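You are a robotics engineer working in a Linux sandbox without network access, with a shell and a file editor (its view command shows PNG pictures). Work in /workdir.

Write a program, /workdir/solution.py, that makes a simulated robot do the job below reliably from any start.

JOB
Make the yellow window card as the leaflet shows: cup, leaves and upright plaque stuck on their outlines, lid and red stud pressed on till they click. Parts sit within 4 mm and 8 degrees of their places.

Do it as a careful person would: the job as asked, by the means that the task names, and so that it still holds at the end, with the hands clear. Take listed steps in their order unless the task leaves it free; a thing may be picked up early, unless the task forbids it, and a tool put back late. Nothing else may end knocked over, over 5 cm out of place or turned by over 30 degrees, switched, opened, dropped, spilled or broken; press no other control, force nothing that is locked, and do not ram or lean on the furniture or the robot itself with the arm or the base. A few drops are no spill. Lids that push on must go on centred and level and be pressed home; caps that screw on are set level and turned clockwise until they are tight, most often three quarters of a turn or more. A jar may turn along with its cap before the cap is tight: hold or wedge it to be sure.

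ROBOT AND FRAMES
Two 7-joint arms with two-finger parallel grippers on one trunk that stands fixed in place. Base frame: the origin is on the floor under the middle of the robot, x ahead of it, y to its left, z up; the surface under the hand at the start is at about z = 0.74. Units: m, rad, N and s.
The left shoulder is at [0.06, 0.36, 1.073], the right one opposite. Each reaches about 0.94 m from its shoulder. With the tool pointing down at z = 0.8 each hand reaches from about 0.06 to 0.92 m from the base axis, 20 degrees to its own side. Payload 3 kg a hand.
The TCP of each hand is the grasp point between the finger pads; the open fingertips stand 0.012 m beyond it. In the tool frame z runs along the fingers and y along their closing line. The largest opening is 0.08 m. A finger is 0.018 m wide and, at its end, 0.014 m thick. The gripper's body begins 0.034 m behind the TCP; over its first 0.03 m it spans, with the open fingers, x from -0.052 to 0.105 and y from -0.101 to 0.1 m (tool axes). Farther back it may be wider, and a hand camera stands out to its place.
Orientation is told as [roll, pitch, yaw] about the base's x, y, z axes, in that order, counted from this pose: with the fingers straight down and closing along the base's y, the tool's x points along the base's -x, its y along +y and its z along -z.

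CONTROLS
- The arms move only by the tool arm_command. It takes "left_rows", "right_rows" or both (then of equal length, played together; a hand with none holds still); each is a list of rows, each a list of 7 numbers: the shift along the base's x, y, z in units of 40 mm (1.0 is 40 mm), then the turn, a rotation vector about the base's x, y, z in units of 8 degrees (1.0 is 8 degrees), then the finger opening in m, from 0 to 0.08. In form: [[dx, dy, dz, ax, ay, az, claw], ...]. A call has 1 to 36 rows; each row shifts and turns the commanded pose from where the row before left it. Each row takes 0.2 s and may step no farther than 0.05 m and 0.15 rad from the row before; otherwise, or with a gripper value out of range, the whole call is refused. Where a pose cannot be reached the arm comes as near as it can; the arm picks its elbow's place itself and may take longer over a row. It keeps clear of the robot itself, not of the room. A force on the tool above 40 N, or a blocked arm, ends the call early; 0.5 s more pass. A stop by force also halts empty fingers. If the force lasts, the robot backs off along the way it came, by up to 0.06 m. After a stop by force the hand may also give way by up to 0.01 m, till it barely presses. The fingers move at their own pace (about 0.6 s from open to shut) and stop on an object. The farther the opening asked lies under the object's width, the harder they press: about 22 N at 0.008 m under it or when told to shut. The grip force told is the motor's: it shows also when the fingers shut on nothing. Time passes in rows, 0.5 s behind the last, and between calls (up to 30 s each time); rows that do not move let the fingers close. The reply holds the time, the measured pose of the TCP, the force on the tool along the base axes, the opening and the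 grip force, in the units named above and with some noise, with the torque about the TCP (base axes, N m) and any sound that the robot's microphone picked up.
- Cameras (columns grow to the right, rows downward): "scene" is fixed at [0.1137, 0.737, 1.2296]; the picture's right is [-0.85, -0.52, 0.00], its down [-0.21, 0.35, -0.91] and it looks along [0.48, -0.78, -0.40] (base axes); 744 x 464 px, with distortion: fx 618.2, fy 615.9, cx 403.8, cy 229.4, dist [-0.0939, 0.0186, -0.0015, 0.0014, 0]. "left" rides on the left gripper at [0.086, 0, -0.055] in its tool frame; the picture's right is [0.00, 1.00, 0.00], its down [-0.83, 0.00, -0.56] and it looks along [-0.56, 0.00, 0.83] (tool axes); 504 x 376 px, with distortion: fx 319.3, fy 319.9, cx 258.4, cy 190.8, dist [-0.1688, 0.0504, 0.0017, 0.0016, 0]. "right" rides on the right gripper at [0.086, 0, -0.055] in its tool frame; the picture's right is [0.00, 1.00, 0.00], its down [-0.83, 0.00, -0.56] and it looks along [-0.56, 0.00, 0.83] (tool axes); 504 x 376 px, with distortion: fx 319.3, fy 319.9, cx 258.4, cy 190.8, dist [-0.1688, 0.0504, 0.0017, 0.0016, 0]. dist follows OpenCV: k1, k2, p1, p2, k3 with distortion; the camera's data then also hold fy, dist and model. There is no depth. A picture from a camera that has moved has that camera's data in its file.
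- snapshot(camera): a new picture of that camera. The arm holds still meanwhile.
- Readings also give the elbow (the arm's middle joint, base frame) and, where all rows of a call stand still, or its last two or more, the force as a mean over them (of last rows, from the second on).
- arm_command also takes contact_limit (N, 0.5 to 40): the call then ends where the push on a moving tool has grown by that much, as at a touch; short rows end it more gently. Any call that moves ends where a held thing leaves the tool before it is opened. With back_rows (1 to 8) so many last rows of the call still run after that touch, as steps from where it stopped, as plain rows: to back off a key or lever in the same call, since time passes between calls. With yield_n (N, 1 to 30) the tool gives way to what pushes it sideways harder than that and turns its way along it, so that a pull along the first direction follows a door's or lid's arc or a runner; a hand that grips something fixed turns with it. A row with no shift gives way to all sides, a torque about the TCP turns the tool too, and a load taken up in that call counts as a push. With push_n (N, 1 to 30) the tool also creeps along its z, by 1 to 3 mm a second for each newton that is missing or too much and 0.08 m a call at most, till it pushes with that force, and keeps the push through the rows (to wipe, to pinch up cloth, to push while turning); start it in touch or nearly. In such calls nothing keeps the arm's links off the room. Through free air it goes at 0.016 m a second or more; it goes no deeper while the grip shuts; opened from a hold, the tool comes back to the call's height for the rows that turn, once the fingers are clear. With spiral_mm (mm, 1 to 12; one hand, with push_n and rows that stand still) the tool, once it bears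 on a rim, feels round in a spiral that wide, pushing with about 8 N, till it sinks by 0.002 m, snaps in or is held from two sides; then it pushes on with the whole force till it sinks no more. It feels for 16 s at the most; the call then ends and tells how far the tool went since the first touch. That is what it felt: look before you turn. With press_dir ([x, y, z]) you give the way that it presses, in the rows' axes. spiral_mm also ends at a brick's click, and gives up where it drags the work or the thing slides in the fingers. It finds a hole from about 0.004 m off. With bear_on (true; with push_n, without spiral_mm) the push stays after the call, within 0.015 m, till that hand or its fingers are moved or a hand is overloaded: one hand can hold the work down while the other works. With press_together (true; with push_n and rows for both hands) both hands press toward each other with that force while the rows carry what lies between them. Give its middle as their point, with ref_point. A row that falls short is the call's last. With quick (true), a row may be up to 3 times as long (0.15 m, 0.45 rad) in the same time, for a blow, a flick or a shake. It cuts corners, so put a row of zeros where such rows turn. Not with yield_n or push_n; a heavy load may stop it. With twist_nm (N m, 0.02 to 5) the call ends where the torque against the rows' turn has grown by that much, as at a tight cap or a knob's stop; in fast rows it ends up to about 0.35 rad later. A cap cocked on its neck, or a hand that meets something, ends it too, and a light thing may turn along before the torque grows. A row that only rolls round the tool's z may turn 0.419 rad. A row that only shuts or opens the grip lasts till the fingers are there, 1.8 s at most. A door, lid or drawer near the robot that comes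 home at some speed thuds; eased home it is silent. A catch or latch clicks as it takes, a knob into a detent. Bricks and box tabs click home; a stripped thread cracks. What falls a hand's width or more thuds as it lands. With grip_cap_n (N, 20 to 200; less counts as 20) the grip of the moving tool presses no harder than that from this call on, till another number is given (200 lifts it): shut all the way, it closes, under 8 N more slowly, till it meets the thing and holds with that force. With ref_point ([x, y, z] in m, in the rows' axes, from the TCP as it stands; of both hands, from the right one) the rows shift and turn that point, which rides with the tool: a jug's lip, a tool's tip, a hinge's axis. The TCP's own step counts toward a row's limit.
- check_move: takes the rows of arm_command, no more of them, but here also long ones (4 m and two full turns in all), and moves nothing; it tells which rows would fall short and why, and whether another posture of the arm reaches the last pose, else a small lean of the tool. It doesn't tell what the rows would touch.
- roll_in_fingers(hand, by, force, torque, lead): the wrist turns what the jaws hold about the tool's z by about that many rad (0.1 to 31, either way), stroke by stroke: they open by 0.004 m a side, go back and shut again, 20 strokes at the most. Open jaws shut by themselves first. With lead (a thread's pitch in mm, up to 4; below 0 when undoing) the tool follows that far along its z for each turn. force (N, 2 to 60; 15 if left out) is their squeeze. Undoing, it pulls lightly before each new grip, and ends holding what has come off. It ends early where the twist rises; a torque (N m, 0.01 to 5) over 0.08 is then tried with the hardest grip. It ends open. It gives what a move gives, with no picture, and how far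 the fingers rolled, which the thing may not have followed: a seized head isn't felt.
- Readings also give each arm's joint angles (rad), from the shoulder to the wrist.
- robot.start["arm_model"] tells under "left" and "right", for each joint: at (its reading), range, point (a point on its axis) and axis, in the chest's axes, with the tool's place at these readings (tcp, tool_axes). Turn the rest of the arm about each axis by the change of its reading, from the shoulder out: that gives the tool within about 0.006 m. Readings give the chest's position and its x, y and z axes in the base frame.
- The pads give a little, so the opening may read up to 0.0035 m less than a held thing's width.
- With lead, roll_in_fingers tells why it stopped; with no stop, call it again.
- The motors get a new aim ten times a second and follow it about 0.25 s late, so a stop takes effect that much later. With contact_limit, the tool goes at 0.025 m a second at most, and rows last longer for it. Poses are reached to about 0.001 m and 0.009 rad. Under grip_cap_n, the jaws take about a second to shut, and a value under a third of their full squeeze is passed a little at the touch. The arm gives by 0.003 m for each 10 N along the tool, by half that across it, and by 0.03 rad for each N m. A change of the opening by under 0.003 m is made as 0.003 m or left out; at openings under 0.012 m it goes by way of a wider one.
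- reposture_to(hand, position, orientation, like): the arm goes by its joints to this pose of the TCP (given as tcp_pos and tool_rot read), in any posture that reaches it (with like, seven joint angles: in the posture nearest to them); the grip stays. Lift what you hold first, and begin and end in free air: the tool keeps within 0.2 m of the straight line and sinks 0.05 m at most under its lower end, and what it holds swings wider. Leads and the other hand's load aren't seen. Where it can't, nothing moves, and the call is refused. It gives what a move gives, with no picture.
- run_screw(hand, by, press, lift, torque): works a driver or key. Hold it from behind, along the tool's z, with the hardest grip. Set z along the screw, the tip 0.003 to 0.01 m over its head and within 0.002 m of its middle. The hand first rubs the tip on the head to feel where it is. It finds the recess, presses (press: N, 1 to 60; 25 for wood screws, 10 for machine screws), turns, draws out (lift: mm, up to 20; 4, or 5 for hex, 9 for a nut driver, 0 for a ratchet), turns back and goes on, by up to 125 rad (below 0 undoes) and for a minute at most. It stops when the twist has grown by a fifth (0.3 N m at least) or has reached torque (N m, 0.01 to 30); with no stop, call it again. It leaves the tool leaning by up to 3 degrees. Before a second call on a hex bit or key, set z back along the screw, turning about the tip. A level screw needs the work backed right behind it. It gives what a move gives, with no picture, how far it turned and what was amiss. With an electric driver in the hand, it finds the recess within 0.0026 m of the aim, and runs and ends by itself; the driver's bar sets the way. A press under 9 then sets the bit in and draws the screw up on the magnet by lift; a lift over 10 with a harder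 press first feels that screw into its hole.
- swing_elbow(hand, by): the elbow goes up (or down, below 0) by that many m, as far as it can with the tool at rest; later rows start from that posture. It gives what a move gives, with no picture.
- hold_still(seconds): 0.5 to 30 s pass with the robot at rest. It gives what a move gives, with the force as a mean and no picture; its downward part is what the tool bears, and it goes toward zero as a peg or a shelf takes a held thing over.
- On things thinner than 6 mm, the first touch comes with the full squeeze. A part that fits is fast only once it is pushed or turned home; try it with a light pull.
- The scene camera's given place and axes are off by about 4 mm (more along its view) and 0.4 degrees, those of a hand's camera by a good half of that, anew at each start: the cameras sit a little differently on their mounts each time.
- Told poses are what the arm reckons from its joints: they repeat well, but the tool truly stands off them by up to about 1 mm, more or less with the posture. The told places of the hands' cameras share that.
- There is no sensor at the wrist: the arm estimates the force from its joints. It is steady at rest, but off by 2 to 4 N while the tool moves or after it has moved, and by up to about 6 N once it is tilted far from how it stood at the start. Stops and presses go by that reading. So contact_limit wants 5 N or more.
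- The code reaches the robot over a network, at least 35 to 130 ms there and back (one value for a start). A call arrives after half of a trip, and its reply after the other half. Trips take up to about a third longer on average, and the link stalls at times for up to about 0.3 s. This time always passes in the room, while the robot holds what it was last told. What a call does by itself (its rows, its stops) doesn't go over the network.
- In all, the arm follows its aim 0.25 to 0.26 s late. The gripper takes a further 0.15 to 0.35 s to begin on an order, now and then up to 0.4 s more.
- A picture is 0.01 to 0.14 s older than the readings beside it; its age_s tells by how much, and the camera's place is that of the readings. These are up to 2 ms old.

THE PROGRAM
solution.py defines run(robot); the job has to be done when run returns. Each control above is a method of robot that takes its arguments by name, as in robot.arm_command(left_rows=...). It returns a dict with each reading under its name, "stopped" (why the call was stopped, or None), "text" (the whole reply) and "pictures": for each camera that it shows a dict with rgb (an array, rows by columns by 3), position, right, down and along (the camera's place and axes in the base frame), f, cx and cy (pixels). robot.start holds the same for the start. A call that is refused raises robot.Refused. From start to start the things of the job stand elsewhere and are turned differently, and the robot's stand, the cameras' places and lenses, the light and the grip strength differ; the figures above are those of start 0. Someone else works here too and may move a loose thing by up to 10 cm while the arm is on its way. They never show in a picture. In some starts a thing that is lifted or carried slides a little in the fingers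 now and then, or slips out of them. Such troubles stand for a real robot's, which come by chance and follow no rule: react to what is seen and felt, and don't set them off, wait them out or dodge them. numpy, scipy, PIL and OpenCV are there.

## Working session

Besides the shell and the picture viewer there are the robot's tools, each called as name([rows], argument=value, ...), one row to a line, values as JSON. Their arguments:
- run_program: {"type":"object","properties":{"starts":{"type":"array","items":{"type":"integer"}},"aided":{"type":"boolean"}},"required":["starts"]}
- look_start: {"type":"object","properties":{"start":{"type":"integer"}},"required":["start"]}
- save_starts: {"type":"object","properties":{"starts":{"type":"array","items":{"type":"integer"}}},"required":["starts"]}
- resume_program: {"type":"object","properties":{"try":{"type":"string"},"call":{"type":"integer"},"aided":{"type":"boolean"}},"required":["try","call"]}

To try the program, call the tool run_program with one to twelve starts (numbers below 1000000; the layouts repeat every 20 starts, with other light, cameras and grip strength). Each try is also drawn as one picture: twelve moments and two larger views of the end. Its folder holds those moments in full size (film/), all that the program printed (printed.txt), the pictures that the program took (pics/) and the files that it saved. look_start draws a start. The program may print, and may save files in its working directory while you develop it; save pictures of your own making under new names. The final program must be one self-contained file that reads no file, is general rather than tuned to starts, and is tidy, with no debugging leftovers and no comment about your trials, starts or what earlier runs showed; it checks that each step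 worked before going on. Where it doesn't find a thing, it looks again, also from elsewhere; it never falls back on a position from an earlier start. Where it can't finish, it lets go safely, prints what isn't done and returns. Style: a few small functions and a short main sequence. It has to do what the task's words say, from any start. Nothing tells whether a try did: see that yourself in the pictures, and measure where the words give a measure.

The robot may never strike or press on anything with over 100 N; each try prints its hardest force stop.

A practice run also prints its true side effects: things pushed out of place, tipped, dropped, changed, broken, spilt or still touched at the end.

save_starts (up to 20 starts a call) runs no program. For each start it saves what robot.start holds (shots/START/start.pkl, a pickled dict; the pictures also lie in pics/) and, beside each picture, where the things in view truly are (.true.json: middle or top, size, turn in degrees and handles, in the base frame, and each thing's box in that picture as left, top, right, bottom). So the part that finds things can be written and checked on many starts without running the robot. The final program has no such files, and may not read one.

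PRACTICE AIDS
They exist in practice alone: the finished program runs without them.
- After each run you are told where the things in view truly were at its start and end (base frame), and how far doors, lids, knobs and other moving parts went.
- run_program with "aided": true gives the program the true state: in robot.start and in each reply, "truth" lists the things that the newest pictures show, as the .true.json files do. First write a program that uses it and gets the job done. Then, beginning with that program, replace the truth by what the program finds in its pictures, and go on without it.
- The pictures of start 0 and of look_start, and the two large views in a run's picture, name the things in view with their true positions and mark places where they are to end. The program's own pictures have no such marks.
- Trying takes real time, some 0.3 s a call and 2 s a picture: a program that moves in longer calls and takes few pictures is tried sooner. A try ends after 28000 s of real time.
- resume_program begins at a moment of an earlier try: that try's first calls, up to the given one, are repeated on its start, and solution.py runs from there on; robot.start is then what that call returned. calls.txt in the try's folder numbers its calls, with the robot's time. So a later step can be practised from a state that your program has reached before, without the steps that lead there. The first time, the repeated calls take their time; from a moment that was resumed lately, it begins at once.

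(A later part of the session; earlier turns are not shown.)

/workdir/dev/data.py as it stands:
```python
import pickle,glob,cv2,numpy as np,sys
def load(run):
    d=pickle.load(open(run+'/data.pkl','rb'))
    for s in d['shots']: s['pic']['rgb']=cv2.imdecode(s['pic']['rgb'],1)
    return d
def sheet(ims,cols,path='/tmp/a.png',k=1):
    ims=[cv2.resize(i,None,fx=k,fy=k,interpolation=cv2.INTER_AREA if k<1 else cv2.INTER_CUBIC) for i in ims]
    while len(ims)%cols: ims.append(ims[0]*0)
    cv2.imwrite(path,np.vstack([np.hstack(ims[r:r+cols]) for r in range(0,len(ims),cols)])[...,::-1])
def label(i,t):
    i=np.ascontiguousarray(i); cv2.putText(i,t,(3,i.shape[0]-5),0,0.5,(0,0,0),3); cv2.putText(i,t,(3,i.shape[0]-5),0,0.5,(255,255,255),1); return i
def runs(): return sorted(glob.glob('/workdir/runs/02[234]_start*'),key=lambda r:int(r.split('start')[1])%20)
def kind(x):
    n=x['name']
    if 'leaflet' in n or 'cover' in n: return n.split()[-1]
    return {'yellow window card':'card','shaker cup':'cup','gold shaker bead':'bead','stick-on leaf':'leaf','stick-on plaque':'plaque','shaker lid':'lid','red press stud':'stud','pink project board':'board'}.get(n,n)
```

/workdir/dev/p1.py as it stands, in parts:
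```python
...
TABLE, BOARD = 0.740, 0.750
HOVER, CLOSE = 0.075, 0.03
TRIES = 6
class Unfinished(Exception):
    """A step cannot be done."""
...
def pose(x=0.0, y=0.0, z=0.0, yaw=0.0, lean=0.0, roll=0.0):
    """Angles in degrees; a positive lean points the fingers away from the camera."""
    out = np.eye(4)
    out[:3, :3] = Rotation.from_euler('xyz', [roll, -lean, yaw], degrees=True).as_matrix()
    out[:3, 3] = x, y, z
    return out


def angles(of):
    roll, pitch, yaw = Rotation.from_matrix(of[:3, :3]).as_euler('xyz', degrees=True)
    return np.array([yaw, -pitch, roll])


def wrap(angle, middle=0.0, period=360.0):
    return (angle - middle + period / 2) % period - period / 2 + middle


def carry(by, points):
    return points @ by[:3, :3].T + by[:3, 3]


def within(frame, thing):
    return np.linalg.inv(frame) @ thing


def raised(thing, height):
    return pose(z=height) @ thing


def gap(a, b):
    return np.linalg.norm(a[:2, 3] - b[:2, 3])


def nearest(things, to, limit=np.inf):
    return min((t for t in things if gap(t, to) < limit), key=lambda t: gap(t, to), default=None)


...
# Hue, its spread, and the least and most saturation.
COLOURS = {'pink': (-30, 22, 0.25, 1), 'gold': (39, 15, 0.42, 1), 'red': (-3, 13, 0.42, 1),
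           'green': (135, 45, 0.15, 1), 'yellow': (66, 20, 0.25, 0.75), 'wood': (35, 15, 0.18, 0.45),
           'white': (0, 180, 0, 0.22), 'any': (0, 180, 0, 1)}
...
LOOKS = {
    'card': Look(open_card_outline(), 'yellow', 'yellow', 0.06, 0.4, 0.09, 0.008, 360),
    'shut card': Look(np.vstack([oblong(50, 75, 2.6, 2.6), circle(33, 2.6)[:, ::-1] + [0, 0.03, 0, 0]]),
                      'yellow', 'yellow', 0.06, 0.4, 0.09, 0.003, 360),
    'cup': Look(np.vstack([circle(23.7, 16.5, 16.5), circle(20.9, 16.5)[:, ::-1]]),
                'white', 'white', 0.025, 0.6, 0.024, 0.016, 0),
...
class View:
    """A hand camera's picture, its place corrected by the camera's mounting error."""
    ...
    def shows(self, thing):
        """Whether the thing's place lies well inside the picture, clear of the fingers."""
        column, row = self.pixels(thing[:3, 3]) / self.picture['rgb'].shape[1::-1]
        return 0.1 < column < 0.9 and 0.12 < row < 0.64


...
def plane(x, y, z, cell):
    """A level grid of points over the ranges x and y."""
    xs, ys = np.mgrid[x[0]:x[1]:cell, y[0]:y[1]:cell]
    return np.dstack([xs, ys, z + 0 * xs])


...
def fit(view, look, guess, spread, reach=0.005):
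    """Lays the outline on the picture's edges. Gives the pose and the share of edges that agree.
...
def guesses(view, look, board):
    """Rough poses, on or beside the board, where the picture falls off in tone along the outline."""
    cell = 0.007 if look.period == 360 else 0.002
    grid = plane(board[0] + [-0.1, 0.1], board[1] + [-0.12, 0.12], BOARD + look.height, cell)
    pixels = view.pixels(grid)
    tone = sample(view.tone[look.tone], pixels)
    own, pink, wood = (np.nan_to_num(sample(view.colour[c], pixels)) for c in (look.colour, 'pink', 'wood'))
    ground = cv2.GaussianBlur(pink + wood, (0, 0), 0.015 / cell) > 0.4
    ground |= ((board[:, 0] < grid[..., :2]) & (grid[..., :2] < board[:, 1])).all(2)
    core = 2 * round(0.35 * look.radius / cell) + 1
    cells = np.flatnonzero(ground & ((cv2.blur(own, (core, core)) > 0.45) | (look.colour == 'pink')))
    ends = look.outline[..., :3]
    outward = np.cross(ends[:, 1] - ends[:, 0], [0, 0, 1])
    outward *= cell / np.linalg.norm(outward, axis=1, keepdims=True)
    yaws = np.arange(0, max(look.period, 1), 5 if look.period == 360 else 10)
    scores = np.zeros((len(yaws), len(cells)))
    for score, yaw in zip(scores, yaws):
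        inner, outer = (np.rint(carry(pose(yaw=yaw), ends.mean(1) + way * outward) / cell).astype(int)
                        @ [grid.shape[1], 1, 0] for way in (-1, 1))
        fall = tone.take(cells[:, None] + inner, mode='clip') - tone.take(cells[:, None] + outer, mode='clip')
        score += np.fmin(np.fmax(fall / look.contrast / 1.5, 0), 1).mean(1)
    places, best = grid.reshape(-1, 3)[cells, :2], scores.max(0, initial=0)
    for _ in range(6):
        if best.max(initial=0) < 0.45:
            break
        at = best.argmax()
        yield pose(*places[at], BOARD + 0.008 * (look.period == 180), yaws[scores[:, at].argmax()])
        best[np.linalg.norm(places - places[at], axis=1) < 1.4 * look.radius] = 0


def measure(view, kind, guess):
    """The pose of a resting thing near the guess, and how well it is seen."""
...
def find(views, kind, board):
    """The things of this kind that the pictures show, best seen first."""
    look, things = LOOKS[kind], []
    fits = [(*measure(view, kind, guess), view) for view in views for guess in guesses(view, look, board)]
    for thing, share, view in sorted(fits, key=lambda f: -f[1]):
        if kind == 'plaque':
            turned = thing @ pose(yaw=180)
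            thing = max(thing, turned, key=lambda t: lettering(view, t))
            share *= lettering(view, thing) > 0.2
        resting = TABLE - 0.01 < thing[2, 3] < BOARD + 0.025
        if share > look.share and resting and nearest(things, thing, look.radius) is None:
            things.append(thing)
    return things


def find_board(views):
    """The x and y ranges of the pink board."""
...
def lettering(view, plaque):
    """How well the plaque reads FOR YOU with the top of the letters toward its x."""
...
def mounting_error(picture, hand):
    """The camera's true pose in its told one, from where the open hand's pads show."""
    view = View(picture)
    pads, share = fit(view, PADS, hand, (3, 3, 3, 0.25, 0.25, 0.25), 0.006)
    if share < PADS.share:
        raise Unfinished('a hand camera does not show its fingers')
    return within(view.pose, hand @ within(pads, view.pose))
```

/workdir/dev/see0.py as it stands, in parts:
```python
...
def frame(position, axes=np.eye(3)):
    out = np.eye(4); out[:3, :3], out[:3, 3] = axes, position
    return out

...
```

View /tmp/a.png

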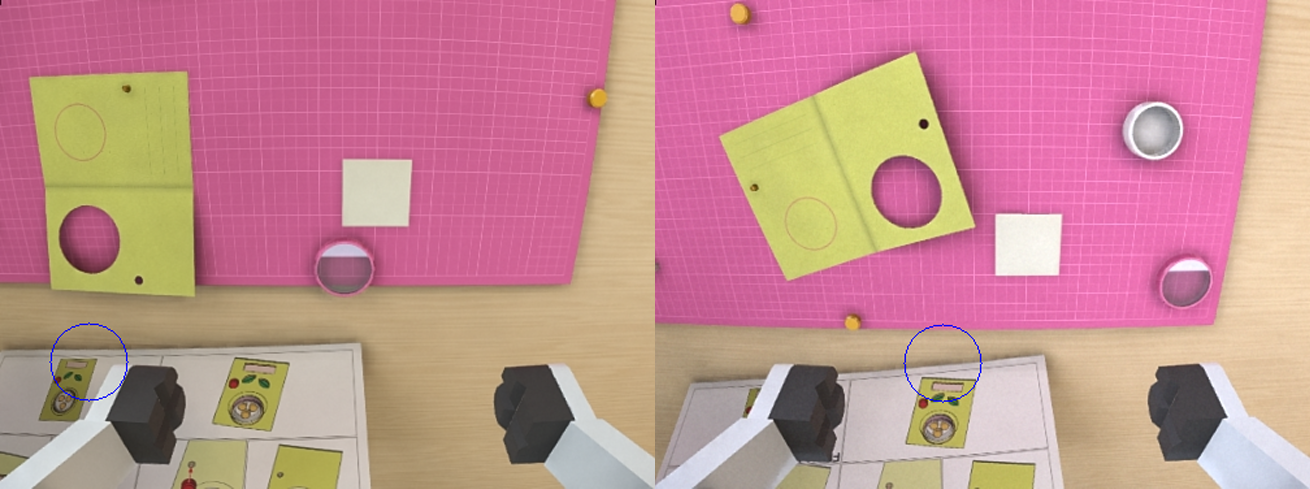

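```bash
cd /workdir; python - <<'E'
s=open('dev/p1.py').read()
s=s.replace("'gold': (39, 15, 0.42, 1)","'gold': (37, 13, 0.42, 1)").replace("'wood': (35, 15, 0.18, 0.45)","'wood': (35, 14, 0.21, 0.45)").replace("0.015 / cell) > 0.4","0.015 / cell) > 0.55").replace("lettering(view, thing) > 0.2","lettering(view, thing) > 0.4")
open('dev/p1.py','w').write(s)
E
python /tmp/t1.py | grep -v '\] \[\]$'
cat > dev/p2.py <<'E'


# ---------------------------------------------------------------- one hand

class Hand:
    """An arm with its gripper and camera, and the thing that it holds."""

    def __init__(self, robot, side):
        self.robot, self.side = robot, side
        self.sign = 1 if side == 'left' else -1
        self.shoulder = np.array([0.06, 0.36 * self.sign, 1.073])
        self.home = pose(0.38, 0.35 * self.sign, 1.0)
        self.opening, self.kind, self.held = 0.08, None, None
        self.read(robot.start)
        self.mount = mounting_error(robot.start['pictures'][side], self.pose)

    def read(self, reply):
        roll, pitch, yaw = np.degrees(reply[self.side + '_tool_rot'])
        self.pose = pose(*reply[self.side + '_tcp_pos'], yaw, -pitch, roll)
        self.width, self.reply = reply[self.side + '_width'], reply

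    def look(self):
        return View(self.robot.snapshot(camera=self.side)['pictures'][self.side], self.mount)

    def attitude(self, of):
        """Yaw, lean and roll, with the yaw counted within the wrist's range."""
        yaw, lean, roll = angles(of)
        return np.array([wrap(yaw, -65 * self.sign), lean, roll])

    def strain(self, goal):
        """How far the pose lies beyond comfortable reach, in mm and degrees."""
        arm = goal[:3, 3] + 0.2 * goal[:3, 2] - self.shoulder
        twist = self.attitude(goal)[0] - np.degrees(np.arctan2(arm[1], arm[0])) + 45 * self.sign
        return max(1000 * (np.linalg.norm(arm) - 0.79), 0) + max(abs(twist) - 150, 0)

    def send(self, rows, **options):
        """Plays the rows; tells whether they were stopped."""
        for first in range(0, len(rows), 36):
            part = [[*map(float, row), self.opening] for row in rows[first:first + 36]]
            self.read(self.robot.arm_command(**{self.side + '_rows': part}, **options))
            if self.reply['stopped']:
                return True
        return False

    def move(self, *path, step=0.035, **options):
        """Goes through the poses, step metres a row; tells whether it was stopped."""
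        rows, start = [], self.pose
        for goal in path:
            shift, a, b = goal[:3, 3] - start[:3, 3], self.attitude(start), self.attitude(goal)
            count = int(max(np.linalg.norm(shift) / step, np.linalg.norm(b - a) / 7.5)) + 1
            turns = [pose(0, 0, 0, *between)[:3, :3] for between in np.linspace(a, b, count + 1)]
            rows += [[*shift / count / 0.04, *Rotation.from_matrix(new @ old.T).as_rotvec(degrees=True) / 8]
                     for old, new in zip(turns, turns[1:])]
            start = goal
        return self.send(rows + [np.zeros(6)], **options)

    def touch(self, goal, force=6):
        """Eases toward the pose till it meets something; tells whether it did."""
        return self.move(goal, step=0.0025, contact_limit=force)

    def press(self, force, **options):
        self.send(np.zeros((8, 6)), push_n=force, press_dir=[0, 0, -1], **options)

    def set_fingers(self, opening):
        self.opening = opening
        self.send(np.zeros((2, 6)), grip_cap_n=20 if self.kind == 'cup' else 200)

    def holds(self):
        if self.kind and abs(self.width - GRIPS[self.kind].width) > 0.004:
            self.kind = None
        return self.kind is not None

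    def lift(self, height):
        self.move(raised(self.pose, height), step=0.015)

    def release(self):
        self.kind = None
        self.set_fingers(min(self.width + 0.012, 0.08))
        self.lift(0.04)


# ---------------------------------------------------------------- where things go and how they are gripped

RING, POST = pose(0, 0.030, 0.0013), pose(0.038, -0.020, 0.003)
LEAVES = pose(-0.016, -0.027, 0.0026, yaw=-35), pose(0.013, -0.032, 0.0026, yaw=35)
PLAQUE = pose(0, -0.060, 0.0026, yaw=90)
CUP_HEIGHT, CUP_FLOOR, LID_SEAT = 0.016, 0.003, 0.009

# The width between the pads, the opening on the way down, the fingertips' height over the foot.
Grip = namedtuple('Grip', 'width opening tips')
GRIPS = {'cup': Grip(0.0475, 0.066, 0.003), 'lid': Grip(0.0545, 0.072, 0.002),
         'bead': Grip(0.015, 0.032, 0.003), 'stud': Grip(0.016, 0.032, 0.002),
         'leaf': Grip(0.012, 0.028, 0.0017), 'plaque': Grip(0.055, 0.07, 0.0017)}
AROUND = tuple(range(-180, 180, 10))
LEANS = 0, 8, 15, -8, -15, -22, -30


def gripping(kind, lean):
    """The hand's pose in the frame of the thing, which it meets near its fingertips' low corner."""
    back = np.clip(0.00025 * lean, -0.005, 0.005)
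    rise = (0.009 - abs(back)) * abs(np.sin(np.radians(lean)))
    return pose(z=GRIPS[kind].tips + rise, lean=lean) @ pose(back, 0, 0.012)


def alike(kind):
    """The turns that leave a thing as it is."""
    return {'leaf': (0, 180), 'plaque': (0,)}.get(kind, AROUND)


def hand_points(kind):
    """The outermost points of the open hand."""
    grip = GRIPS[kind]
    tips = [(x, y, -0.012) for x in (-0.009, 0, 0.009)
            for y in np.linspace(grip.width / 2 + 0.003, grip.opening / 2 + 0.014, 6)]
    half = np.array(tips + [(0, grip.opening / 2 + 0.03, 0.015), (0.02, 0.1, 0.034), (-0.02, 0.1, 0.034),
                            (0.052, 0.018, 0.036), (-0.101, 0.012, 0.043)])
    return np.vstack([half, half * [1, -1, 1]])


# ---------------------------------------------------------------- the bench

class Bench:
    """Both hands and what they have seen."""

    def __init__(self, robot):
        self.left, self.right = self.hands = Hand(robot, 'left'), Hand(robot, 'right')
        self.things = {kind: [] for kind in GRIPS}
        self.board = self.card = None
        self.card_kind = 'card'
        self.fixed = []

    # -- knowing where things are

    def survey(self, round_=0):
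        """Looks over the whole board with the free hands, from other places in each round."""
        views = []
        for hand in self.hands:
            side = (0.21, 0.12, 0.3)[round_] * hand.sign
            hand.opening = hand.opening if hand.kind else 0.08
            for x, lean in ((0.70, -10), (0.55, -28)):
                self.travel(hand, pose(x + 0.03 * round_, side, 1.04 - 0.03 * round_, lean=lean))
                views.append(hand.look())
        if self.board is None:
            self.board = find_board(views)
        self.note(views, GRIPS)
        self.card = next(iter(find(views, self.card_kind, self.board)), self.card)

    def note(self, views, kinds):
        """Replaces what was known of these kinds by what the pictures show."""
        for kind in kinds:
            seen = find(views, kind, self.board)
            unseen = [t for t in self.things[kind]
                      if nearest(seen, t, 0.015) is None and not any(view.shows(t) for view in views)]
            self.things[kind] = seen + unseen
        self.things['lid'] = [lid for lid in self.things['lid'] if not any(
            gap(lid, cup) < 0.02 and lid[2, 3] < cup[2, 3] + 0.008 < TABLE + 0.03 and ('lid' not in dict(self.fixed))
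            for cup in self.things['cup'])]

    def loose(self, kind):
        """The known things of this kind that are not in their places yet."""
        done = [self.card @ place for other, place in self.fixed if other == kind]
        return [t for t in self.things[kind] if nearest(done, t, 0.02 if kind == 'bead' else 0.008) is None]

    def locate(self, kind):
        for round_ in range(4):
            if self.card is not None and self.loose(kind):
                return self.loose(kind)[0]
            if round_ < 3:
                self.survey(round_)
        raise Unfinished(f'no {kind} is in sight' if self.card is not None else 'the card is not in sight')

    def track_card(self, view):
        """Brings the card's pose up to date; tells whether it lies about where it did."""
        card, share = measure(view, self.card_kind, self.card)
        if share > 0.25 and gap(card, self.card) < 0.01:
            self.card = card
            return True
        return False

    def find_card(self, hand):
        """Finds the card from above its last place, or else anywhere on the board."""
        for round_ in range(4):
            x, y = self.card[:2, 3]
            self.travel(hand, pose(min(x, 0.72), y, BOARD + 0.2, lean=-8))
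            for card in find([hand.look()], self.card_kind, self.board)[:1]:
                self.card = card
                return
            if round_ < 3:
                self.survey(round_)
        raise Unfinished('the card is not in sight')

    # -- keeping clear

    def relief(self, but):
        """A function that gives the height of what stands under points, leaving out one place."""
        grid = plane((0.2, 1.1), (-0.7, 0.7), 0, 0.002)
        (near, far), (right, left) = self.board
        x, y = grid[..., 0], grid[..., 1]
        height = np.where((near < x) & (x < far) & (right < y) & (y < left), BOARD, TABLE)
        u, v, _ = np.moveaxis(carry(np.linalg.inv(self.card), grid), -1, 0)
        if self.card_kind == 'card':
            height = np.where((abs(u + 0.1) < 0.05) & (abs(v) < 0.075), BOARD - 0.22 * (u + 0.05), height)
        for kind, things in self.things.items():
            for thing in things:
                if gap(thing, but) > 0.007:
                    here = np.hypot(x - thing[0, 3], y - thing[1, 3]) < LOOKS[kind].radius
                    height[here] = np.maximum(height[here], BOARD + LOOKS[kind].height)
        leaflet = TABLE + 1.7 * (x - max(far + 0.015, but[0, 3] + 0.02))
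        height = np.float32(np.maximum(height, leaflet))
        layers = np.dstack([cv2.dilate(height, cv2.getStructuringElement(cv2.MORPH_ELLIPSE, (n, n))) for n in (3, 5, 9)])
        return lambda points: layers[tuple(np.clip(np.rint((points[:, :2] - grid[0, 0, :2]) / 0.002).astype(int),
                                                   0, np.array(height.shape) - 1).T)]

    def cost(self, hand, kind, goal, relief):
        """How awkward a hand pose is: out of reach, in the way of things, or turned far."""
        points = carry(goal, hand_points(kind))
        crowding = np.maximum(relief(points) - points[:, 2:], 0).max(0) @ [4000, 1500, 500]
        yaw, lean, roll = hand.attitude(goal)
        return 5 * hand.strain(goal) + crowding + 0.02 * abs(yaw) + 0.25 * (abs(lean) + abs(roll))

    def plan_grasp(self, hand, kind, thing, place, leans):
        """The hand's pose on the thing that serves best both there and at its place."""
        here, there = self.relief(thing), self.relief(place)
        options = []
        for lean in leans:
            grips = [pose(yaw=yaw) @ gripping(kind, lean) for yaw in (AROUND if not LOOKS[kind].period else (0, 180))]
            taking = np.array([self.cost(hand, kind, thing @ grip, here) for grip in grips])
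            placing = np.array([self.cost(hand, kind, place @ grip, there) for grip in grips])
            turning = [0.01 * np.abs(hand.attitude(thing @ grip) - hand.attitude(hand.pose)).sum() for grip in grips]
            free = len(alike(kind)) > 1 and not (kind == 'lid' and 'lid' in dict(self.fixed))
            options += zip(taking + turning + (placing.min() if free else placing), grips)
        return min(options, key=lambda option: option[0])

    def travel(self, hand, goal):
        """Moves high over the board and turns well short of the leaflet; the other hand makes way."""
        other = self.right if hand is self.left else self.left
        if gap(other.pose, other.home) > 0.01 and goal is not hand.home and other.pose[2, 3] > BOARD + 0.04:
            self.travel(other, other.home)
        path = [raised(p, max(BOARD + 0.07 - p[2, 3], 0)) for p in (hand.pose, goal)]
        if np.abs(hand.attitude(goal) - hand.attitude(hand.pose)).max() > 20:
            limit = min(self.board[0, 1] - 0.07, 0.75) if self.board is not None else 0.75
            path[1:1] = [pose(x=min(limit - p[0, 3], 0)) @ p for p in path]
        for _ in range(3):
            if not hand.move(*path, goal) and np.linalg.norm((hand.pose - goal)[:3, 3]) < 0.004:
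                return
            if hand.reply['stopped']:
                hand.lift(0.02)
            path = []
        raise Unfinished(f'the {hand.side} hand cannot get where it has to go')

    # -- taking and setting down

    def pick(self, kind, place, hands=None, leans=LEANS, choose=None):
        """Takes up a loose thing of this kind, to go to the place; gives the hand that holds it."""
        for _ in range(2 * TRIES):
            thing = (choose or self.locate)(kind)
            plans = {h: self.plan_grasp(h, kind, thing, place, leans) for h in hands or self.hands}
            hand = min(plans, key=lambda h: plans[h][0])
            hand.opening = GRIPS[kind].opening
            self.travel(hand, raised(thing @ plans[hand][1], HOVER))
            self.note([hand.look()], GRIPS)
            thing = nearest(self.things[kind], thing, 0.02)
            if thing is not None and self.grasp(hand, kind, thing, self.plan_grasp(hand, kind, thing, place, leans)[1]):
                return hand
        raise Unfinished(f'the {kind} cannot be picked up')

    def grasp(self, hand, kind, thing, grip):
        """Takes a last look from close by, grips and lifts; tells whether the hand holds the thing."""
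        self.travel(hand, raised(thing @ grip, CLOSE))
        self.things[kind] = [t for t in self.things[kind] if t is not thing]
        seen = find([hand.look()], kind, self.board)
        self.things[kind] = seen + [t for t in self.things[kind] if nearest(seen, t, 0.015) is None]
        close = nearest(seen, thing, 0.006)
        if close is None:
            return False
        if kind == 'leaf':
            close = max(close, close @ pose(yaw=180), key=lambda t: t[:3, 0] @ thing[:3, 0])
        goal = close @ grip
        hand.move(raised(goal, 0.02), step=0.01)
        if hand.move(goal, step=0.005, contact_limit=8) and hand.pose[2, 3] > goal[2, 3] + 0.002:
            hand.lift(0.03)
            return False
        hand.kind, hand.held = kind, within(hand.pose, close @ pose(yaw=angles(grip)[0] * (not LOOKS[kind].period)))
        hand.set_fingers(0)
        if hand.holds():
            hand.lift(0.035)
        if not hand.holds():
            hand.release()
            return False
        self.things[kind] = [t for t in self.things[kind] if t is not close]
        return True

    def check_hold(self, hand, view):
        """Measures how the thing sits in the fingers; tells whether it is still there."""
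        if not hand.holds():
            return False
        sideways = hand.kind == 'plaque' or hand.kind == 'leaf'
        spread = (4, 1, 1.5, 4 if sideways else 0.1, 4, 1)
        thing, share = fit(view, LOOKS[hand.kind], hand.pose @ hand.held, spread, 0.004)
        if share > 0.3:
            hand.held = within(hand.pose, thing)
        return True

    def plan_placing(self, hand, place):
        """The place, turned in the way that is handiest for the held thing."""
        relief, grip = self.relief(place), np.linalg.inv(hand.held)
        return min((pose(yaw=yaw) for yaw in alike(hand.kind)),
                   key=lambda turn: self.cost(hand, hand.kind, place @ turn @ grip, relief))

    def bring(self, hand, place, aim=None):
        """Lines the held thing up over a place on the card; gives the hand's pose for setting it there.

        aim, given the picture from high above, may shift the place. Gives None if the thing is lost.
        """
        for _ in range(TRIES):
            turn = self.plan_placing(hand, self.card @ place)
            for height in (HOVER, 0.015):
                self.travel(hand, raised(self.card @ place @ turn @ np.linalg.inv(hand.held), height))
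                view = hand.look()
                if not self.check_hold(hand, view):
                    return None
                if not self.track_card(view):
                    self.find_card(hand)
                    break
                if aim and height == HOVER:
                    place = aim(view)
            else:
                return self.card @ place @ turn @ np.linalg.inv(hand.held)
        raise Unfinished('the card cannot be made out from close by')

    def inspect(self, hand, kind):
        """Looks down on the card from over the hand; gives the things of this kind in the card's frame."""
        hand.lift(BOARD + 0.1 - hand.pose[2, 3])
        view = hand.look()
        if not self.track_card(view):
            self.find_card(hand)
            view = hand.look()
        self.note([view], [kind])
        return [within(self.card, thing) for thing in self.things[kind]]
E
```

```text
rt1 [0.84, 0.54, -0.03, 0.8, 0.48, -0.03] ['MISS lid [0.76, 0.25]']
board 20 0 [-159.7  159.4 -398.1  397.3] [0.7 1.1 1.3 1.3] [160. 162. 401. 401.]
card 43 0.03 [ 0.1 -0.5  0.5 -0.1  0.1  0. ] [0.9 1.1 0.4 0.2 0.1 0.2] [2.6 3.3 1.8 0.7 0.4 0.5]
cup 23 0.03 [-0.7 -0.1 -0.6  0.  -1.1  0.3] [0.9 1.1 0.4 0.  1.3 1.9] [2.4 2.6 1.7 0.  6.6 4.6]
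lid 30 0.22 [-0.1  0.3 -1.7  0.  -0.8 -0.5] [1.  1.1 1.  0.  1.4 1.6] [2.1 3.1 3.2 0.  3.6 6.5]
bead 109 0.04 [-0.5 -0.4  0.3 -0.   0.  -0. ] [1.7 1.8 1.9 0.  0.  0. ] [ 9.8 10.6 10.   0.   0.   0. ]
stud 38 0.02 [-0.4 -0.5  0.4 -0.  -0.   0. ] [1.5 1.1 2.2 0.  0.  0. ] [ 7.7  3.3 10.   0.   0.   0. ]
leaf 66 0.02 [-0.1 -0.4  0.8 -0.1  0.  -0. ] [0.9 0.9 0.5 0.6 0.  0. ] [1.9 1.9 1.6 1.5 0.  0. ]
plaque 39 0.05 [-0.3 -0.6  1.6 -0.   0.  -0. ] [0.9 0.8 0.9 0.2 0.  0. ] [2.  1.8 4.6 0.4 0.  0. ]
```

```bash
cd /workdir; python - <<'E'
s=open('dev/p1.py').read()
s=s.replace("(0, 0), 0.015 / cell) > 0.55","(0, 0), (0.007 + look.radius) / cell) > 0.55").replace("ground |= ((board[:, 0] < grid[..., :2]) & (grid[..., :2] < board[:, 1])).all(2)","ground |= (abs(grid[..., :2] - board.mean(1)) < np.ptp(board, axis=1) / 2 + 0.01).all(2)")
open('dev/p1.py','w').write(s)
s=open('dev/p2.py').read()
a=s.index("        self.things['lid'] = [lid for"); b=s.index("    def loose(")
s=s[:a]+"\n"+s[b:]
s=s.replace("""            free = len(alike(kind)) > 1 and not (kind == 'lid' and 'lid' in dict(self.fixed))
""","""            free = len(alike(kind)) > 1 and not rigid
""").replace("def plan_grasp(self, hand, kind, thing, place, leans):","def plan_grasp(self, hand, kind, thing, place, leans, rigid=False):")
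a=s.index("        goal = close @ grip\n"); b=s.index("    def check_hold(")
s=s[:a]+"""        if not hand.take(kind, close @ grip):
            return False
        hand.held = np.linalg.inv(grip) @ pose(yaw=angles(grip)[0] * (not LOOKS[kind].period))
        self.things = {k: [t for t in things if gap(t, close) > 0.01] for k, things in self.things.items()}
        return True

"""+s[b:]
s=s.replace('''    def release(self):''','''    def take(self, kind, goal):
        """Comes down to the pose, grips and lifts; tells whether it holds the thing."""
        self.move(raised(goal, 0.02), step=0.01)
        if self.move(goal, step=0.005, contact_limit=8) and self.pose[2, 3] > goal[2, 3] + 0.002:
            self.lift(0.03)
            return False
        self.kind = kind
        self.set_fingers(0)
        if self.holds():
            self.lift(0.035)
        if not self.holds():
            self.release()
        return self.holds()

    def set_down(self, goal):
        """Lowers the held thing till it touches, a little below the pose at most."""
        self.move(raised(goal, 0.008), step=0.005)
        self.touch(raised(goal, -0.005))

    def release(self):''')
s=s.replace("leans=LEANS, choose=None):","leans=LEANS):").replace("(choose or self.locate)(kind)","self.locate(kind)")
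open('dev/p2.py','w').write(s)
E
python /tmp/t1.py 1 18 19| head -3
cat > dev/p3.py <<'E'


# ---------------------------------------------------------------- the steps

def sits(things, place, period=0):
    """The thing that lies on the place, well within what the job allows, or None."""
    thing = nearest(things, place, 0.003)
    if thing is not None and (not period or abs(wrap(angles(within(place, thing))[0], 0, period)) < 6):
        return thing


def stick_cup(bench):
    for _ in range(TRIES):
        bench.locate('cup')
        hand = bench.pick('cup', bench.card @ RING)
        goal = bench.bring(hand, RING)
        if goal is not None:
            hand.set_down(goal)
            hand.press(12)
            hand.release()
            cup = sits(bench.inspect(hand, 'cup'), RING)
            if cup is not None:
                bench.fixed.append(('cup', pose(*cup[:2, 3], RING[2, 3])))
                return
    raise Unfinished('the cup does not sit on its ring')


def fill_cup(bench):
    cup = dict(bench.fixed)['cup']
    bench.fixed.append(('bead', cup))
    for turn in (0, 120, 240):
        place = cup @ pose(yaw=turn) @ pose(0.011, 0, CUP_HEIGHT + 0.0015 - GRIPS['bead'].tips)
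        for _ in range(TRIES):
            hand = bench.pick('bead', bench.card @ place)
            goal = bench.bring(hand, place)
            if goal is not None:
                hand.move(goal, step=0.005)
                hand.release()
                bench.inspect(hand, 'bead')
                break
        else:
            raise Unfinished('a bead does not get into the cup')


def click(hand, goal, force=25):
    """Presses the held thing down on its seat; tells whether it clicked."""
    hand.move(raised(goal, 0.011), step=0.005)
    hand.touch(raised(goal, -0.003))
    heard = hand.reply.get('heard')
    if heard != 'snap' and hand.holds():
        hand.move(raised(hand.pose, -0.02), step=0.002, contact_limit=force)
        heard = hand.reply.get('heard')
    return heard == 'snap'


def close_cup(bench):
    seat = dict(bench.fixed)['cup'] @ pose(z=LID_SEAT)

    def over_cup(view):
        cup, share = fit(view, LOOKS['cup'], bench.card @ seat @ pose(z=-LID_SEAT), (3, 3, 1, 0.1, 0.5, 0.5))
        return pose(*within(bench.card, cup)[:2, 3], seat[2, 3]) if share > 0.5 else seat

    for _ in range(TRIES):
        hand = bench.pick('lid', bench.card @ seat)
        goal = bench.bring(hand, seat, over_cup)
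        if goal is not None:
            clicked = click(hand, goal)
            hand.release()
            if sits(bench.inspect(hand, 'lid'), seat) is not None and clicked:
                bench.fixed.append(('lid', seat))
                return
    raise Unfinished('the lid does not click')


def folding_place(bench):
    """Where both hands reach the card best, with its hinge to the left."""
    x, y = bench.board.mean(1)
    return pose(np.clip(0.62, x - 0.07, x + 0.04), np.clip(-0.03, y - 0.09, y + 0.05), BOARD, yaw=-90)


def ready_stud(bench, card):
    """Sees that the stud lies where the right hand gets it while the left one holds the card shut."""
    for _ in range(TRIES):
        stud = bench.locate('stud')
        (near, far), (right, _) = bench.board
        x, y = stud[:2, 3]
        if near < x < min(far - 0.02, 0.78) and right < y < card[1, 3] - 0.13:
            return
        others = bench.things['leaf'] + bench.things['plaque'] + [bench.card @ pose(-0.05 * i, 0.04 * j)
                                                                    for i in range(-1, 4) for j in range(-2, 3)]
        spots = [pose(x, y, BOARD) for x in np.arange(near + 0.03, 0.72, 0.02)
                 for y in card[1, 3] - np.arange(0.16, 0.28, 0.02)]
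        spot = min(spots, key=lambda s: gap(s, card) + (nearest(others, s, 0.07) is not None))
        hand = bench.pick('stud', spot)
        goal = spot @ bench.plan_placing(hand, spot) @ np.linalg.inv(hand.held)
        bench.travel(hand, raised(goal, CLOSE))
        hand.set_down(goal)
        hand.release()
        hand.lift(0.035)
        bench.note([hand.look()], ['stud'])
    raise Unfinished('the stud cannot be put within reach')


def turn_card(bench, target):
    """Carries the card by its lid to the target, turning it over the middle of the board."""
    seat = dict(bench.fixed)['lid']
    for _ in range(TRIES):
        off = within(target, bench.card)
        if gap(bench.card, target) < 0.02 and abs(angles(off)[0]) < 8:
            return
        plans = {h: bench.plan_grasp(h, 'lid', bench.card @ seat, target @ seat, LEANS, True) for h in bench.hands}
        hand = min(plans, key=lambda h: plans[h][0])
        grip, hand.opening = seat @ plans[hand][1], GRIPS['lid'].opening
        bench.travel(hand, raised(bench.card @ grip, HOVER))
        if bench.track_card(hand.look()) and hand.take('lid', bench.card @ grip):
            goal = raised(target @ grip, 0.035)
            middle = pose(bench.board[0].mean() - 0.04, target[1, 3], goal[2, 3])
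            path = [np.c_[p[:, :3], middle[:, 3]] for p in (hand.pose, goal)]
            hand.move(*path, goal, step=0.02)
            if hand.holds():
                hand.set_down(target @ grip)
                bench.card = target
            hand.release()
        bench.things['cup'] = bench.things['lid'] = bench.things['bead'] = []
        bench.find_card(hand)
    raise Unfinished('the card cannot be turned for folding')


def on_cover(card, radius, angle, lean):
    """The left hand's pose with its fingertips' edge on the cover, that far from the hinge."""
    return card @ pose(-0.05, -0.063, 0.0013, lean=-angle) @ pose(-radius, lean=angle + lean) @ pose(-0.009, 0, 0.012)


LIFTING = ((0.096, 9, 20), (0.095, 15, 25), (0.094, 22, 30), (0.092, 30, 35), (0.09, 45, 40),
           (0.088, 60, 45), (0.088, 75, 45), (0.088, 90, 45), (0.086, 100, 45))
FOLDING = (0.078, 110, 45), (0.064, 120, 40), (0.052, 130, 34), (0.042, 140, 27)
SHUTTING = (0.042, 150, 22), (0.042, 160, 20)


def fold_cover(bench):
    """The right hand pins the back panel while the left one swings the cover over and keeps it down."""
    left, right = bench.hands
    bench.find_card(left)
    card = bench.card
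    left.opening, right.opening = 0.0, 0.08
    under = on_cover(card, 0.112, 4.5, 18)
    bench.travel(left, raised(under, 0.02))
    left.move(under, step=0.01, contact_limit=6)
    pin = card @ pose(0.042, -0.054, 0.0013, 180, 17, 3) @ pose(0.009, 0.054, 0.012)
    bench.travel(right, raised(pin, 0.012))
    right.touch(raised(pin, -0.004), 5)
    right.press(15, bear_on=True)
    left.move(on_cover(card, 0.096, 5, 18), step=0.005)
    left.move(*(on_cover(card, *at) for at in LIFTING), step=0.012)
    left.move(*(on_cover(card, *at) for at in FOLDING), step=0.005)
    right.move(card @ pose(0.005, 0, 0.015) @ within(card, right.pose),
               card @ pose(0.085, 0, 0.075) @ within(card, right.pose), step=0.02)
    left.move(*(on_cover(card, *at) for at in SHUTTING), raised(on_cover(card, 0.042, 180, 20), 0.006), step=0.004)
    bench.card_kind = 'shut card'


def press_stud(bench):
    for _ in range(TRIES):
        hand = bench.pick('stud', bench.card @ POST, [bench.right], (12,))
        goal = bench.bring(hand, POST)
        if goal is not None:
            clicked = click(hand, goal)
            hand.release()
            if sits(bench.inspect(hand, 'stud'), POST) is not None and clicked:
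                bench.fixed.append(('stud', POST))
                bench.left.lift(0.04)
                return
    raise Unfinished('the stud does not click')


def stick_on(bench, kind, place):
    """Sets a leaf or the plaque on its outline, lets go and presses it down with the shut fingers."""
    for _ in range(TRIES):
        hand = bench.pick(kind, bench.card @ place, leans=(0,))
        goal = bench.bring(hand, place)
        if goal is None:
            continue
        hand.set_down(goal)
        hand.release()
        thing = sits(bench.inspect(hand, kind), place, 180 if kind == 'leaf' else 360)
        if thing is not None:
            top = pose(*(bench.card @ thing)[:2, 3], BOARD + place[2, 3] + 0.017, angles(goal)[0])
            hand.opening = 0.0
            bench.travel(hand, raised(top, 0.012))
            hand.touch(raised(top, -0.005))
            hand.press(11)
            hand.lift(0.04)
            if sits(bench.inspect(hand, kind), place, 180 if kind == 'leaf' else 360) is not None:
                bench.fixed.append((kind, place))
                return
    raise Unfinished(f'the {kind} does not sit on its outline')


def shut_card(bench):
    target = folding_place(bench)
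    ready_stud(bench, target)
    turn_card(bench, target)
    fold_cover(bench)


STEPS = {'cup': stick_cup, 'beads': fill_cup, 'lid': close_cup, 'fold': shut_card, 'stud': press_stud,
         'first leaf': lambda bench: stick_on(bench, 'leaf', LEAVES[0]),
         'second leaf': lambda bench: stick_on(bench, 'leaf', LEAVES[1]),
         'plaque': lambda bench: stick_on(bench, 'plaque', PLAQUE)}


def clear_away(bench):
    """Sets down what a hand still holds and takes both hands back."""
    for hand in bench.hands[::-1]:
        if hand.holds():
            hand.move(raised(hand.pose, TABLE - hand.pose[2, 3]), step=0.004, contact_limit=6)
            hand.release()
        hand.lift(0.03)
    for hand in bench.hands:
        bench.travel(hand, hand.home)


def run(robot):
    bench, to_do = Bench(robot), list(STEPS)
    try:
        for name, step in STEPS.items():
            step(bench)
            to_do.remove(name)
        print('The card is made.')
    except (Unfinished, robot.Refused) as trouble:
        print(f'Not done: {", ".join(to_do)} ({trouble}).')
    clear_away(bench)
E
cat > dev/debug.py <<'E'


# ======== dev only ========
import pickle, sys, traceback, os
np.set_printoptions(precision=1,suppress=True,linewidth=200)
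LOG=open('log.txt','w'); SHOTS=[]; G={'truth':[], 'n':0}
def log(*a): print(*a,file=LOG,flush=True)
def fmt(p): return f'{np.round(p[:3,3]*1000,1).tolist()}{np.round(angles(p),1).tolist()}'.replace(', ',' ')
def tkind(x):
    n=x['name']
    if 'leaflet' in n or 'cover' in n: return n.split()[-1]
    return {'yellow window card':'card','shaker cup':'cup','gold shaker bead':'bead','stick-on leaf':'leaf','stick-on plaque':'plaque','shaker lid':'lid','red press stud':'stud'}.get(n,n)
def true(kind,p):
    c=[x for x in G['truth'] if tkind(x)==kind.split()[-1]]
    if not c: return 'T?'
    x=min(c,key=lambda x:np.linalg.norm(np.array(x['centre'])-p[:3,3]))
    e=(carry(p,np.array([0,0,x['size'][2]/2]))-x['centre'])*1000
    return f"Terr{np.round(e,1).tolist()} yaw{x['yaw']} tilt{x['tilt']}".replace(', ',' ')
class Spy:
    def __init__(s,r): s.r=r; s.start=r.start; s.Refused=r.Refused
    def __getattr__(s,n):
        def f(**k):
            d=getattr(s.r,n)(**k); G['n']+=1
            if n=='snapshot':
                G['truth']=d.get('truth') or []; h=G['bench'].left if k['camera']=='left' else G['bench'].right
                p=dict(d['pictures'][k['camera']]); p['rgb']=cv2.imencode('.png',p['rgb'])[1]
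                who=[fr.name for fr in traceback.extract_stack() if fr.name not in('f','w','look','<lambda>','run','<module>','<listcomp>')][-2:]
                SHOTS.append(dict(n=G['n'],who=who,side=h.side,pic=p,truth=G['truth'],pose=h.pose,kind=h.kind,held=h.held,mount=h.mount,card=G['bench'].card,board=G['bench'].board,card_kind=G['bench'].card_kind))
                log(G['n'],'  snap',h.side[0],'/'.join(who))
            elif n=='arm_command':
                side='left' if 'left_rows' in k else 'right'; o={a:b for a,b in k.items() if 'rows' not in a and a!='press_dir'}
                if o or d['stopped'] or d.get('heard'):
                    log(G['n'],'   ',side[0],o,'z',d[side+'_tcp_pos'][2],'w',d[side+'_width'],'F',d[side+'_wrist_force'],(d['stopped'] or '')[:60],d.get('heard') or '')
            return d
        return f
def spy(cls,name,after):
    g=getattr(cls,name) if cls else globals()[name]
    def w(*a,**k):
        r=g(*a,**k); m=after(r,*a,**k)
        if m: log(G['n'],name,m)
        return r
    setattr(cls,name,w) if cls else globals().__setitem__(name,w)
_fit=fit
def fit(*a,**k):
    r=_fit(*a,**k); G['share']=round(float(r[1]),2); return r
spy(Bench,'__init__',lambda r,b,robot:G.__setitem__('bench',b))
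spy(Bench,'survey',lambda r,b,*a:str({k:len(v) for k,v in b.things.items()})+(' card '+fmt(b.card) if b.card is not None else ''))
spy(Bench,'track_card',lambda r,b,v:f"{r} {G['share']} {fmt(b.card)} {true('card',b.card)}")
spy(Bench,'find_card',lambda r,b,h:f"{fmt(b.card)} {true('card',b.card)}")
spy(Bench,'check_hold',lambda r,b,h,v:f"{r} {h.kind} {G['share']} {fmt(h.held)} {true(h.kind,h.pose@h.held) if r else ''}")
spy(Bench,'inspect',lambda r,b,h,k:k+' '+' '.join(fmt(t)+true(k,b.card@t) for t in r if gap(t,pose())<.1))
spy(Bench,'grasp',lambda r,b,h,k,t,g:f"{r} {h.side} {k} {fmt(t)} grip {angles(g)}")
spy(Bench,'travel',lambda r,b,h,g:np.linalg.norm((h.pose-g)[:3,3])>.002 and f"off {(h.pose-g)[:3,3]*1000} at {fmt(g)}")
_run=run
def run(robot):
    for n in list(STEPS):
        def w(b,n=n,f=STEPS[n]):
            log(G['n'],'=== step',n)
            if n==STOP: raise Unfinished('dev stop')
            f(b)
        STEPS[n]=w
    try: _run(Spy(robot))
    except Exception: traceback.print_exc(file=LOG); print(traceback.format_exc()[-400:])
    finally: pickle.dump(SHOTS,open('shots.pkl','wb')); LOG.close()
E
cat > dev/mk.sh <<'E'
#!/bin/bash
# mk.sh          -> final;  mk.sh dev [STOP step] -> with logging
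cd /workdir; cat dev/p1.py dev/p2.py dev/p3.py > solution.py
if [ "$1" = dev ]; then cat dev/debug.py >> solution.py; echo "STOP='$2'" >> solution.py; fi
python -c "import ast;ast.parse(open('solution.py').read())" && wc -l solution.py
E
chmod +x dev/mk.sh; dev/mk.sh dev
```

```text
rt1 [0.84, 0.54, -0.03, 0.8, 0.48, -0.03] []
118 [0.82, 0.51, 0.01, 0.79, 0.47, 0.07] []
119 [0.82, 0.52, -0.01, 0.8, 0.48, -0.05] []
946 solution.py
```

run_program(starts=[200], aided=true)

```text
start 200: the program ran to its end; ended at 99 s after 60 calls; force stops 0; side effects: pressed on wallx- with the arm or base; picture: runs/025_start200/film.png
truly, at the start (base frame, m): yellow window card middle [0.62, -0.085, 0.754], turned -90.0 degrees; shaker cup middle [0.584, 0.134, 0.758], turned -61.0 degrees; gold shaker bead middle [0.506, -0.082, 0.754], turned -30.0 degrees; gold shaker bead middle [0.529, 0.123, 0.754], turned -92.0 degrees; gold shaker bead middle [0.472, 0.286, 0.754], turned 14.0 degrees; stick-on leaf middle [0.68, -0.235, 0.761], turned -90.0 degrees; stick-on leaf middle [0.68, -0.305, 0.761], turned -90.0 degrees; stick-on plaque middle [0.6, -0.27, 0.761], turned -90.0 degrees; shaker lid middle [0.67, 0.319, 0.755], turned 59.0 degrees; red press stud middle [0.453, -0.159, 0.755], turned 50.0 degrees; yellow window card cover middle [0.611, 0.014, 0.76], turned to 11.0 degrees (shut 180.0, open 0.0); pink project board middle [0.59, -0.035, 0.749], turned -90.0 degrees
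truly, at the end (base frame, m): yellow window card middle [0.621, -0.084, 0.754], turned -90.0 degrees; shaker cup middle [0.651, -0.083, 0.759], turned -53.0 degrees; gold shaker bead middle [0.506, -0.082, 0.754], turned -30.0 degrees; gold shaker bead middle [0.649, -0.094, 0.759], turned -92.0 degrees; stick-on leaf middle [0.68, -0.235, 0.761], turned -90.0 degrees; stick-on leaf middle [0.68, -0.305, 0.761], turned -90.0 degrees; stick-on plaque middle [0.6, -0.27, 0.761], turned -90.0 degrees; shaker lid middle [0.67, 0.319, 0.755], turned 59.0 degrees; red press stud middle [0.453, -0.159, 0.755], turned 50.0 degrees
truly, parts that move: yellow window card cover turns from 180 (shut) to 0 (open) degrees: 11 at the start, 11 to 11 on the way, 11 at the end
Not done: beads, lid, fold, stud, first leaf, second leaf, plaque (the right hand cannot get where it has to go).
```

```bash
cd /workdir; cat runs/025*/log.txt; tail -8 runs/025*/calls.txt | cut -c1-400
```

```text
0 === step cup
3   snap l locate/survey
5   snap l locate/survey
8   snap r locate/survey
10   snap r locate/survey
10 survey {'cup': 1, 'lid': 2, 'bead': 3, 'stud': 1, 'leaf': 2, 'plaque': 1} card [620.3 -84.7 750.7][-89.8 -0.0 0.2]
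13   snap l stick_cup/pick
15   snap l pick/grasp
17     l {'contact_limit': 8} z 0.7654 w 0.066 F [1.0, -1.5, -0.3]  
18     l {'grip_cap_n': 20} z 0.7653 w 0.0474 F [0.5, -1.9, 0.0]  
19 grasp True left cup [583.6 134.3 750.6][-0.0 -0.0 -0.1] grip [ 0. -0.  0.]
21   snap l stick_cup/bring
21 check_hold True cup 0.65 [-0.2 0.2 -15.1][-0.0 0.2 -0.1] Terr[-0.6 0.3 0.8] yaw-53.0 tilt0
21 track_card True 0.54 [619.6 -84.8 750.8][-90.0 0.3 0.2] Terr[-0.4 0.2 0.8] yaw-90.0 tilt0
23   snap l stick_cup/bring
23 check_hold True cup 0.81 [0.3 0.2 -15.0][-0.0 0.2 -0.1] Terr[-0.0 0.1 0.6] yaw-53.0 tilt0
23 track_card True 0.27 [619.5 -84.6 750.9][-90.1 0.4 0.2] Terr[-0.5 0.5 0.9] yaw-90.0 tilt0
25     l {'contact_limit': 6} z 0.7671 w 0.0465 F [-1.3, -2.4, 1.3] stopped in row 6 (left hand): the force on the tool changed  
26     l {'push_n': 12} z 0.7667 w 0.0465 F [-5.8, -0.9, 12.6]  
27     l {'grip_cap_n': 200} z 0.7666 w 0.0586 F [-1.4, -2.8, 2.2]  
30   snap l stick_cup/inspect
30 track_card True 0.64 [621.1 -83.7 750.8][-89.9 0.6 0.2] Terr[0.1 0.3 0.8] yaw-90.0 tilt0
30 inspect cup [-0.3 29.6 1.0][89.9 -0.3 0.6]Terr[-0.3 -0.3 0.9] yaw-53.0 tilt0
30 === step beads
32   snap l fill_cup/pick
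34   snap l pick/grasp
36     l {'contact_limit': 8} z 0.7645 w 0.0316 F [-1.8, 0.5, 1.0]  
37     l {'grip_cap_n': 200} z 0.7645 w 0.0143 F [-1.9, 0.4, 1.1]  
38 grasp True left bead [528.9 123.2 750.2][-0.0 0.0 0.0] grip [ 0. -0.  0.]
40   snap l fill_cup/bring
40 check_hold True bead 0.9 [1.2 0.3 -14.8][-0.0 2.2 -0.1] Terr[0.2 0.4 -0.1] yaw-92.0 tilt1
40 track_card True 0.6 [621.0 -83.7 750.9][-89.9 0.6 0.2] Terr[-0.1 0.3 0.9] yaw-90.0 tilt0
42   snap l fill_cup/bring
42 check_hold True bead 0.6 [1.3 0.1 -15.0][0.0 2.2 -0.1] Terr[0.2 0.1 -0.1] yaw-93.0 tilt2
42 track_card True 0.37 [620.3 -84.2 750.7][-89.9 0.7 0.2] Terr[-0.7 -0.2 0.7] yaw-90.0 tilt0
44     l {'grip_cap_n': 200} z 0.7822 w 0.0264 F [-1.6, -0.8, 1.3]  
47   snap l fill_cup/inspect
47 track_card True 0.59 [620.8 -83.9 751.1][-89.9 0.6 0.2] Terr[-0.2 0.2 1.1] yaw-90.0 tilt0
47 inspect bead [10.3 31.3 -1.3][89.9 -0.2 0.6]Terr[3.2 -0.1 -4.6] yaw-92.0 tilt0
56     r {} z 0.9632 w 0.0322 F [0.1, 0.9, -0.4] stopped in row 16 (right hand): the arm was blocked (forearm 
57     r {} z 0.9626 w 0.0322 F [-0.5, 0.5, 0.0] stopped in row 1 (right hand): the arm was blocked (forearm  
58     r {} z 0.9659 w 0.0322 F [-0.1, 0.1, -1.6] stopped in row 2 (right hand): the arm was blocked; the comm 
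53 83.0 s arm_command
54 84.0 s arm_command
55 87.2 s arm_command
56 91.2 s arm_command
57 93.8 s arm_command
58 95.6 s arm_command
59 96.7 s arm_command
60 98.6 s arm_command
```

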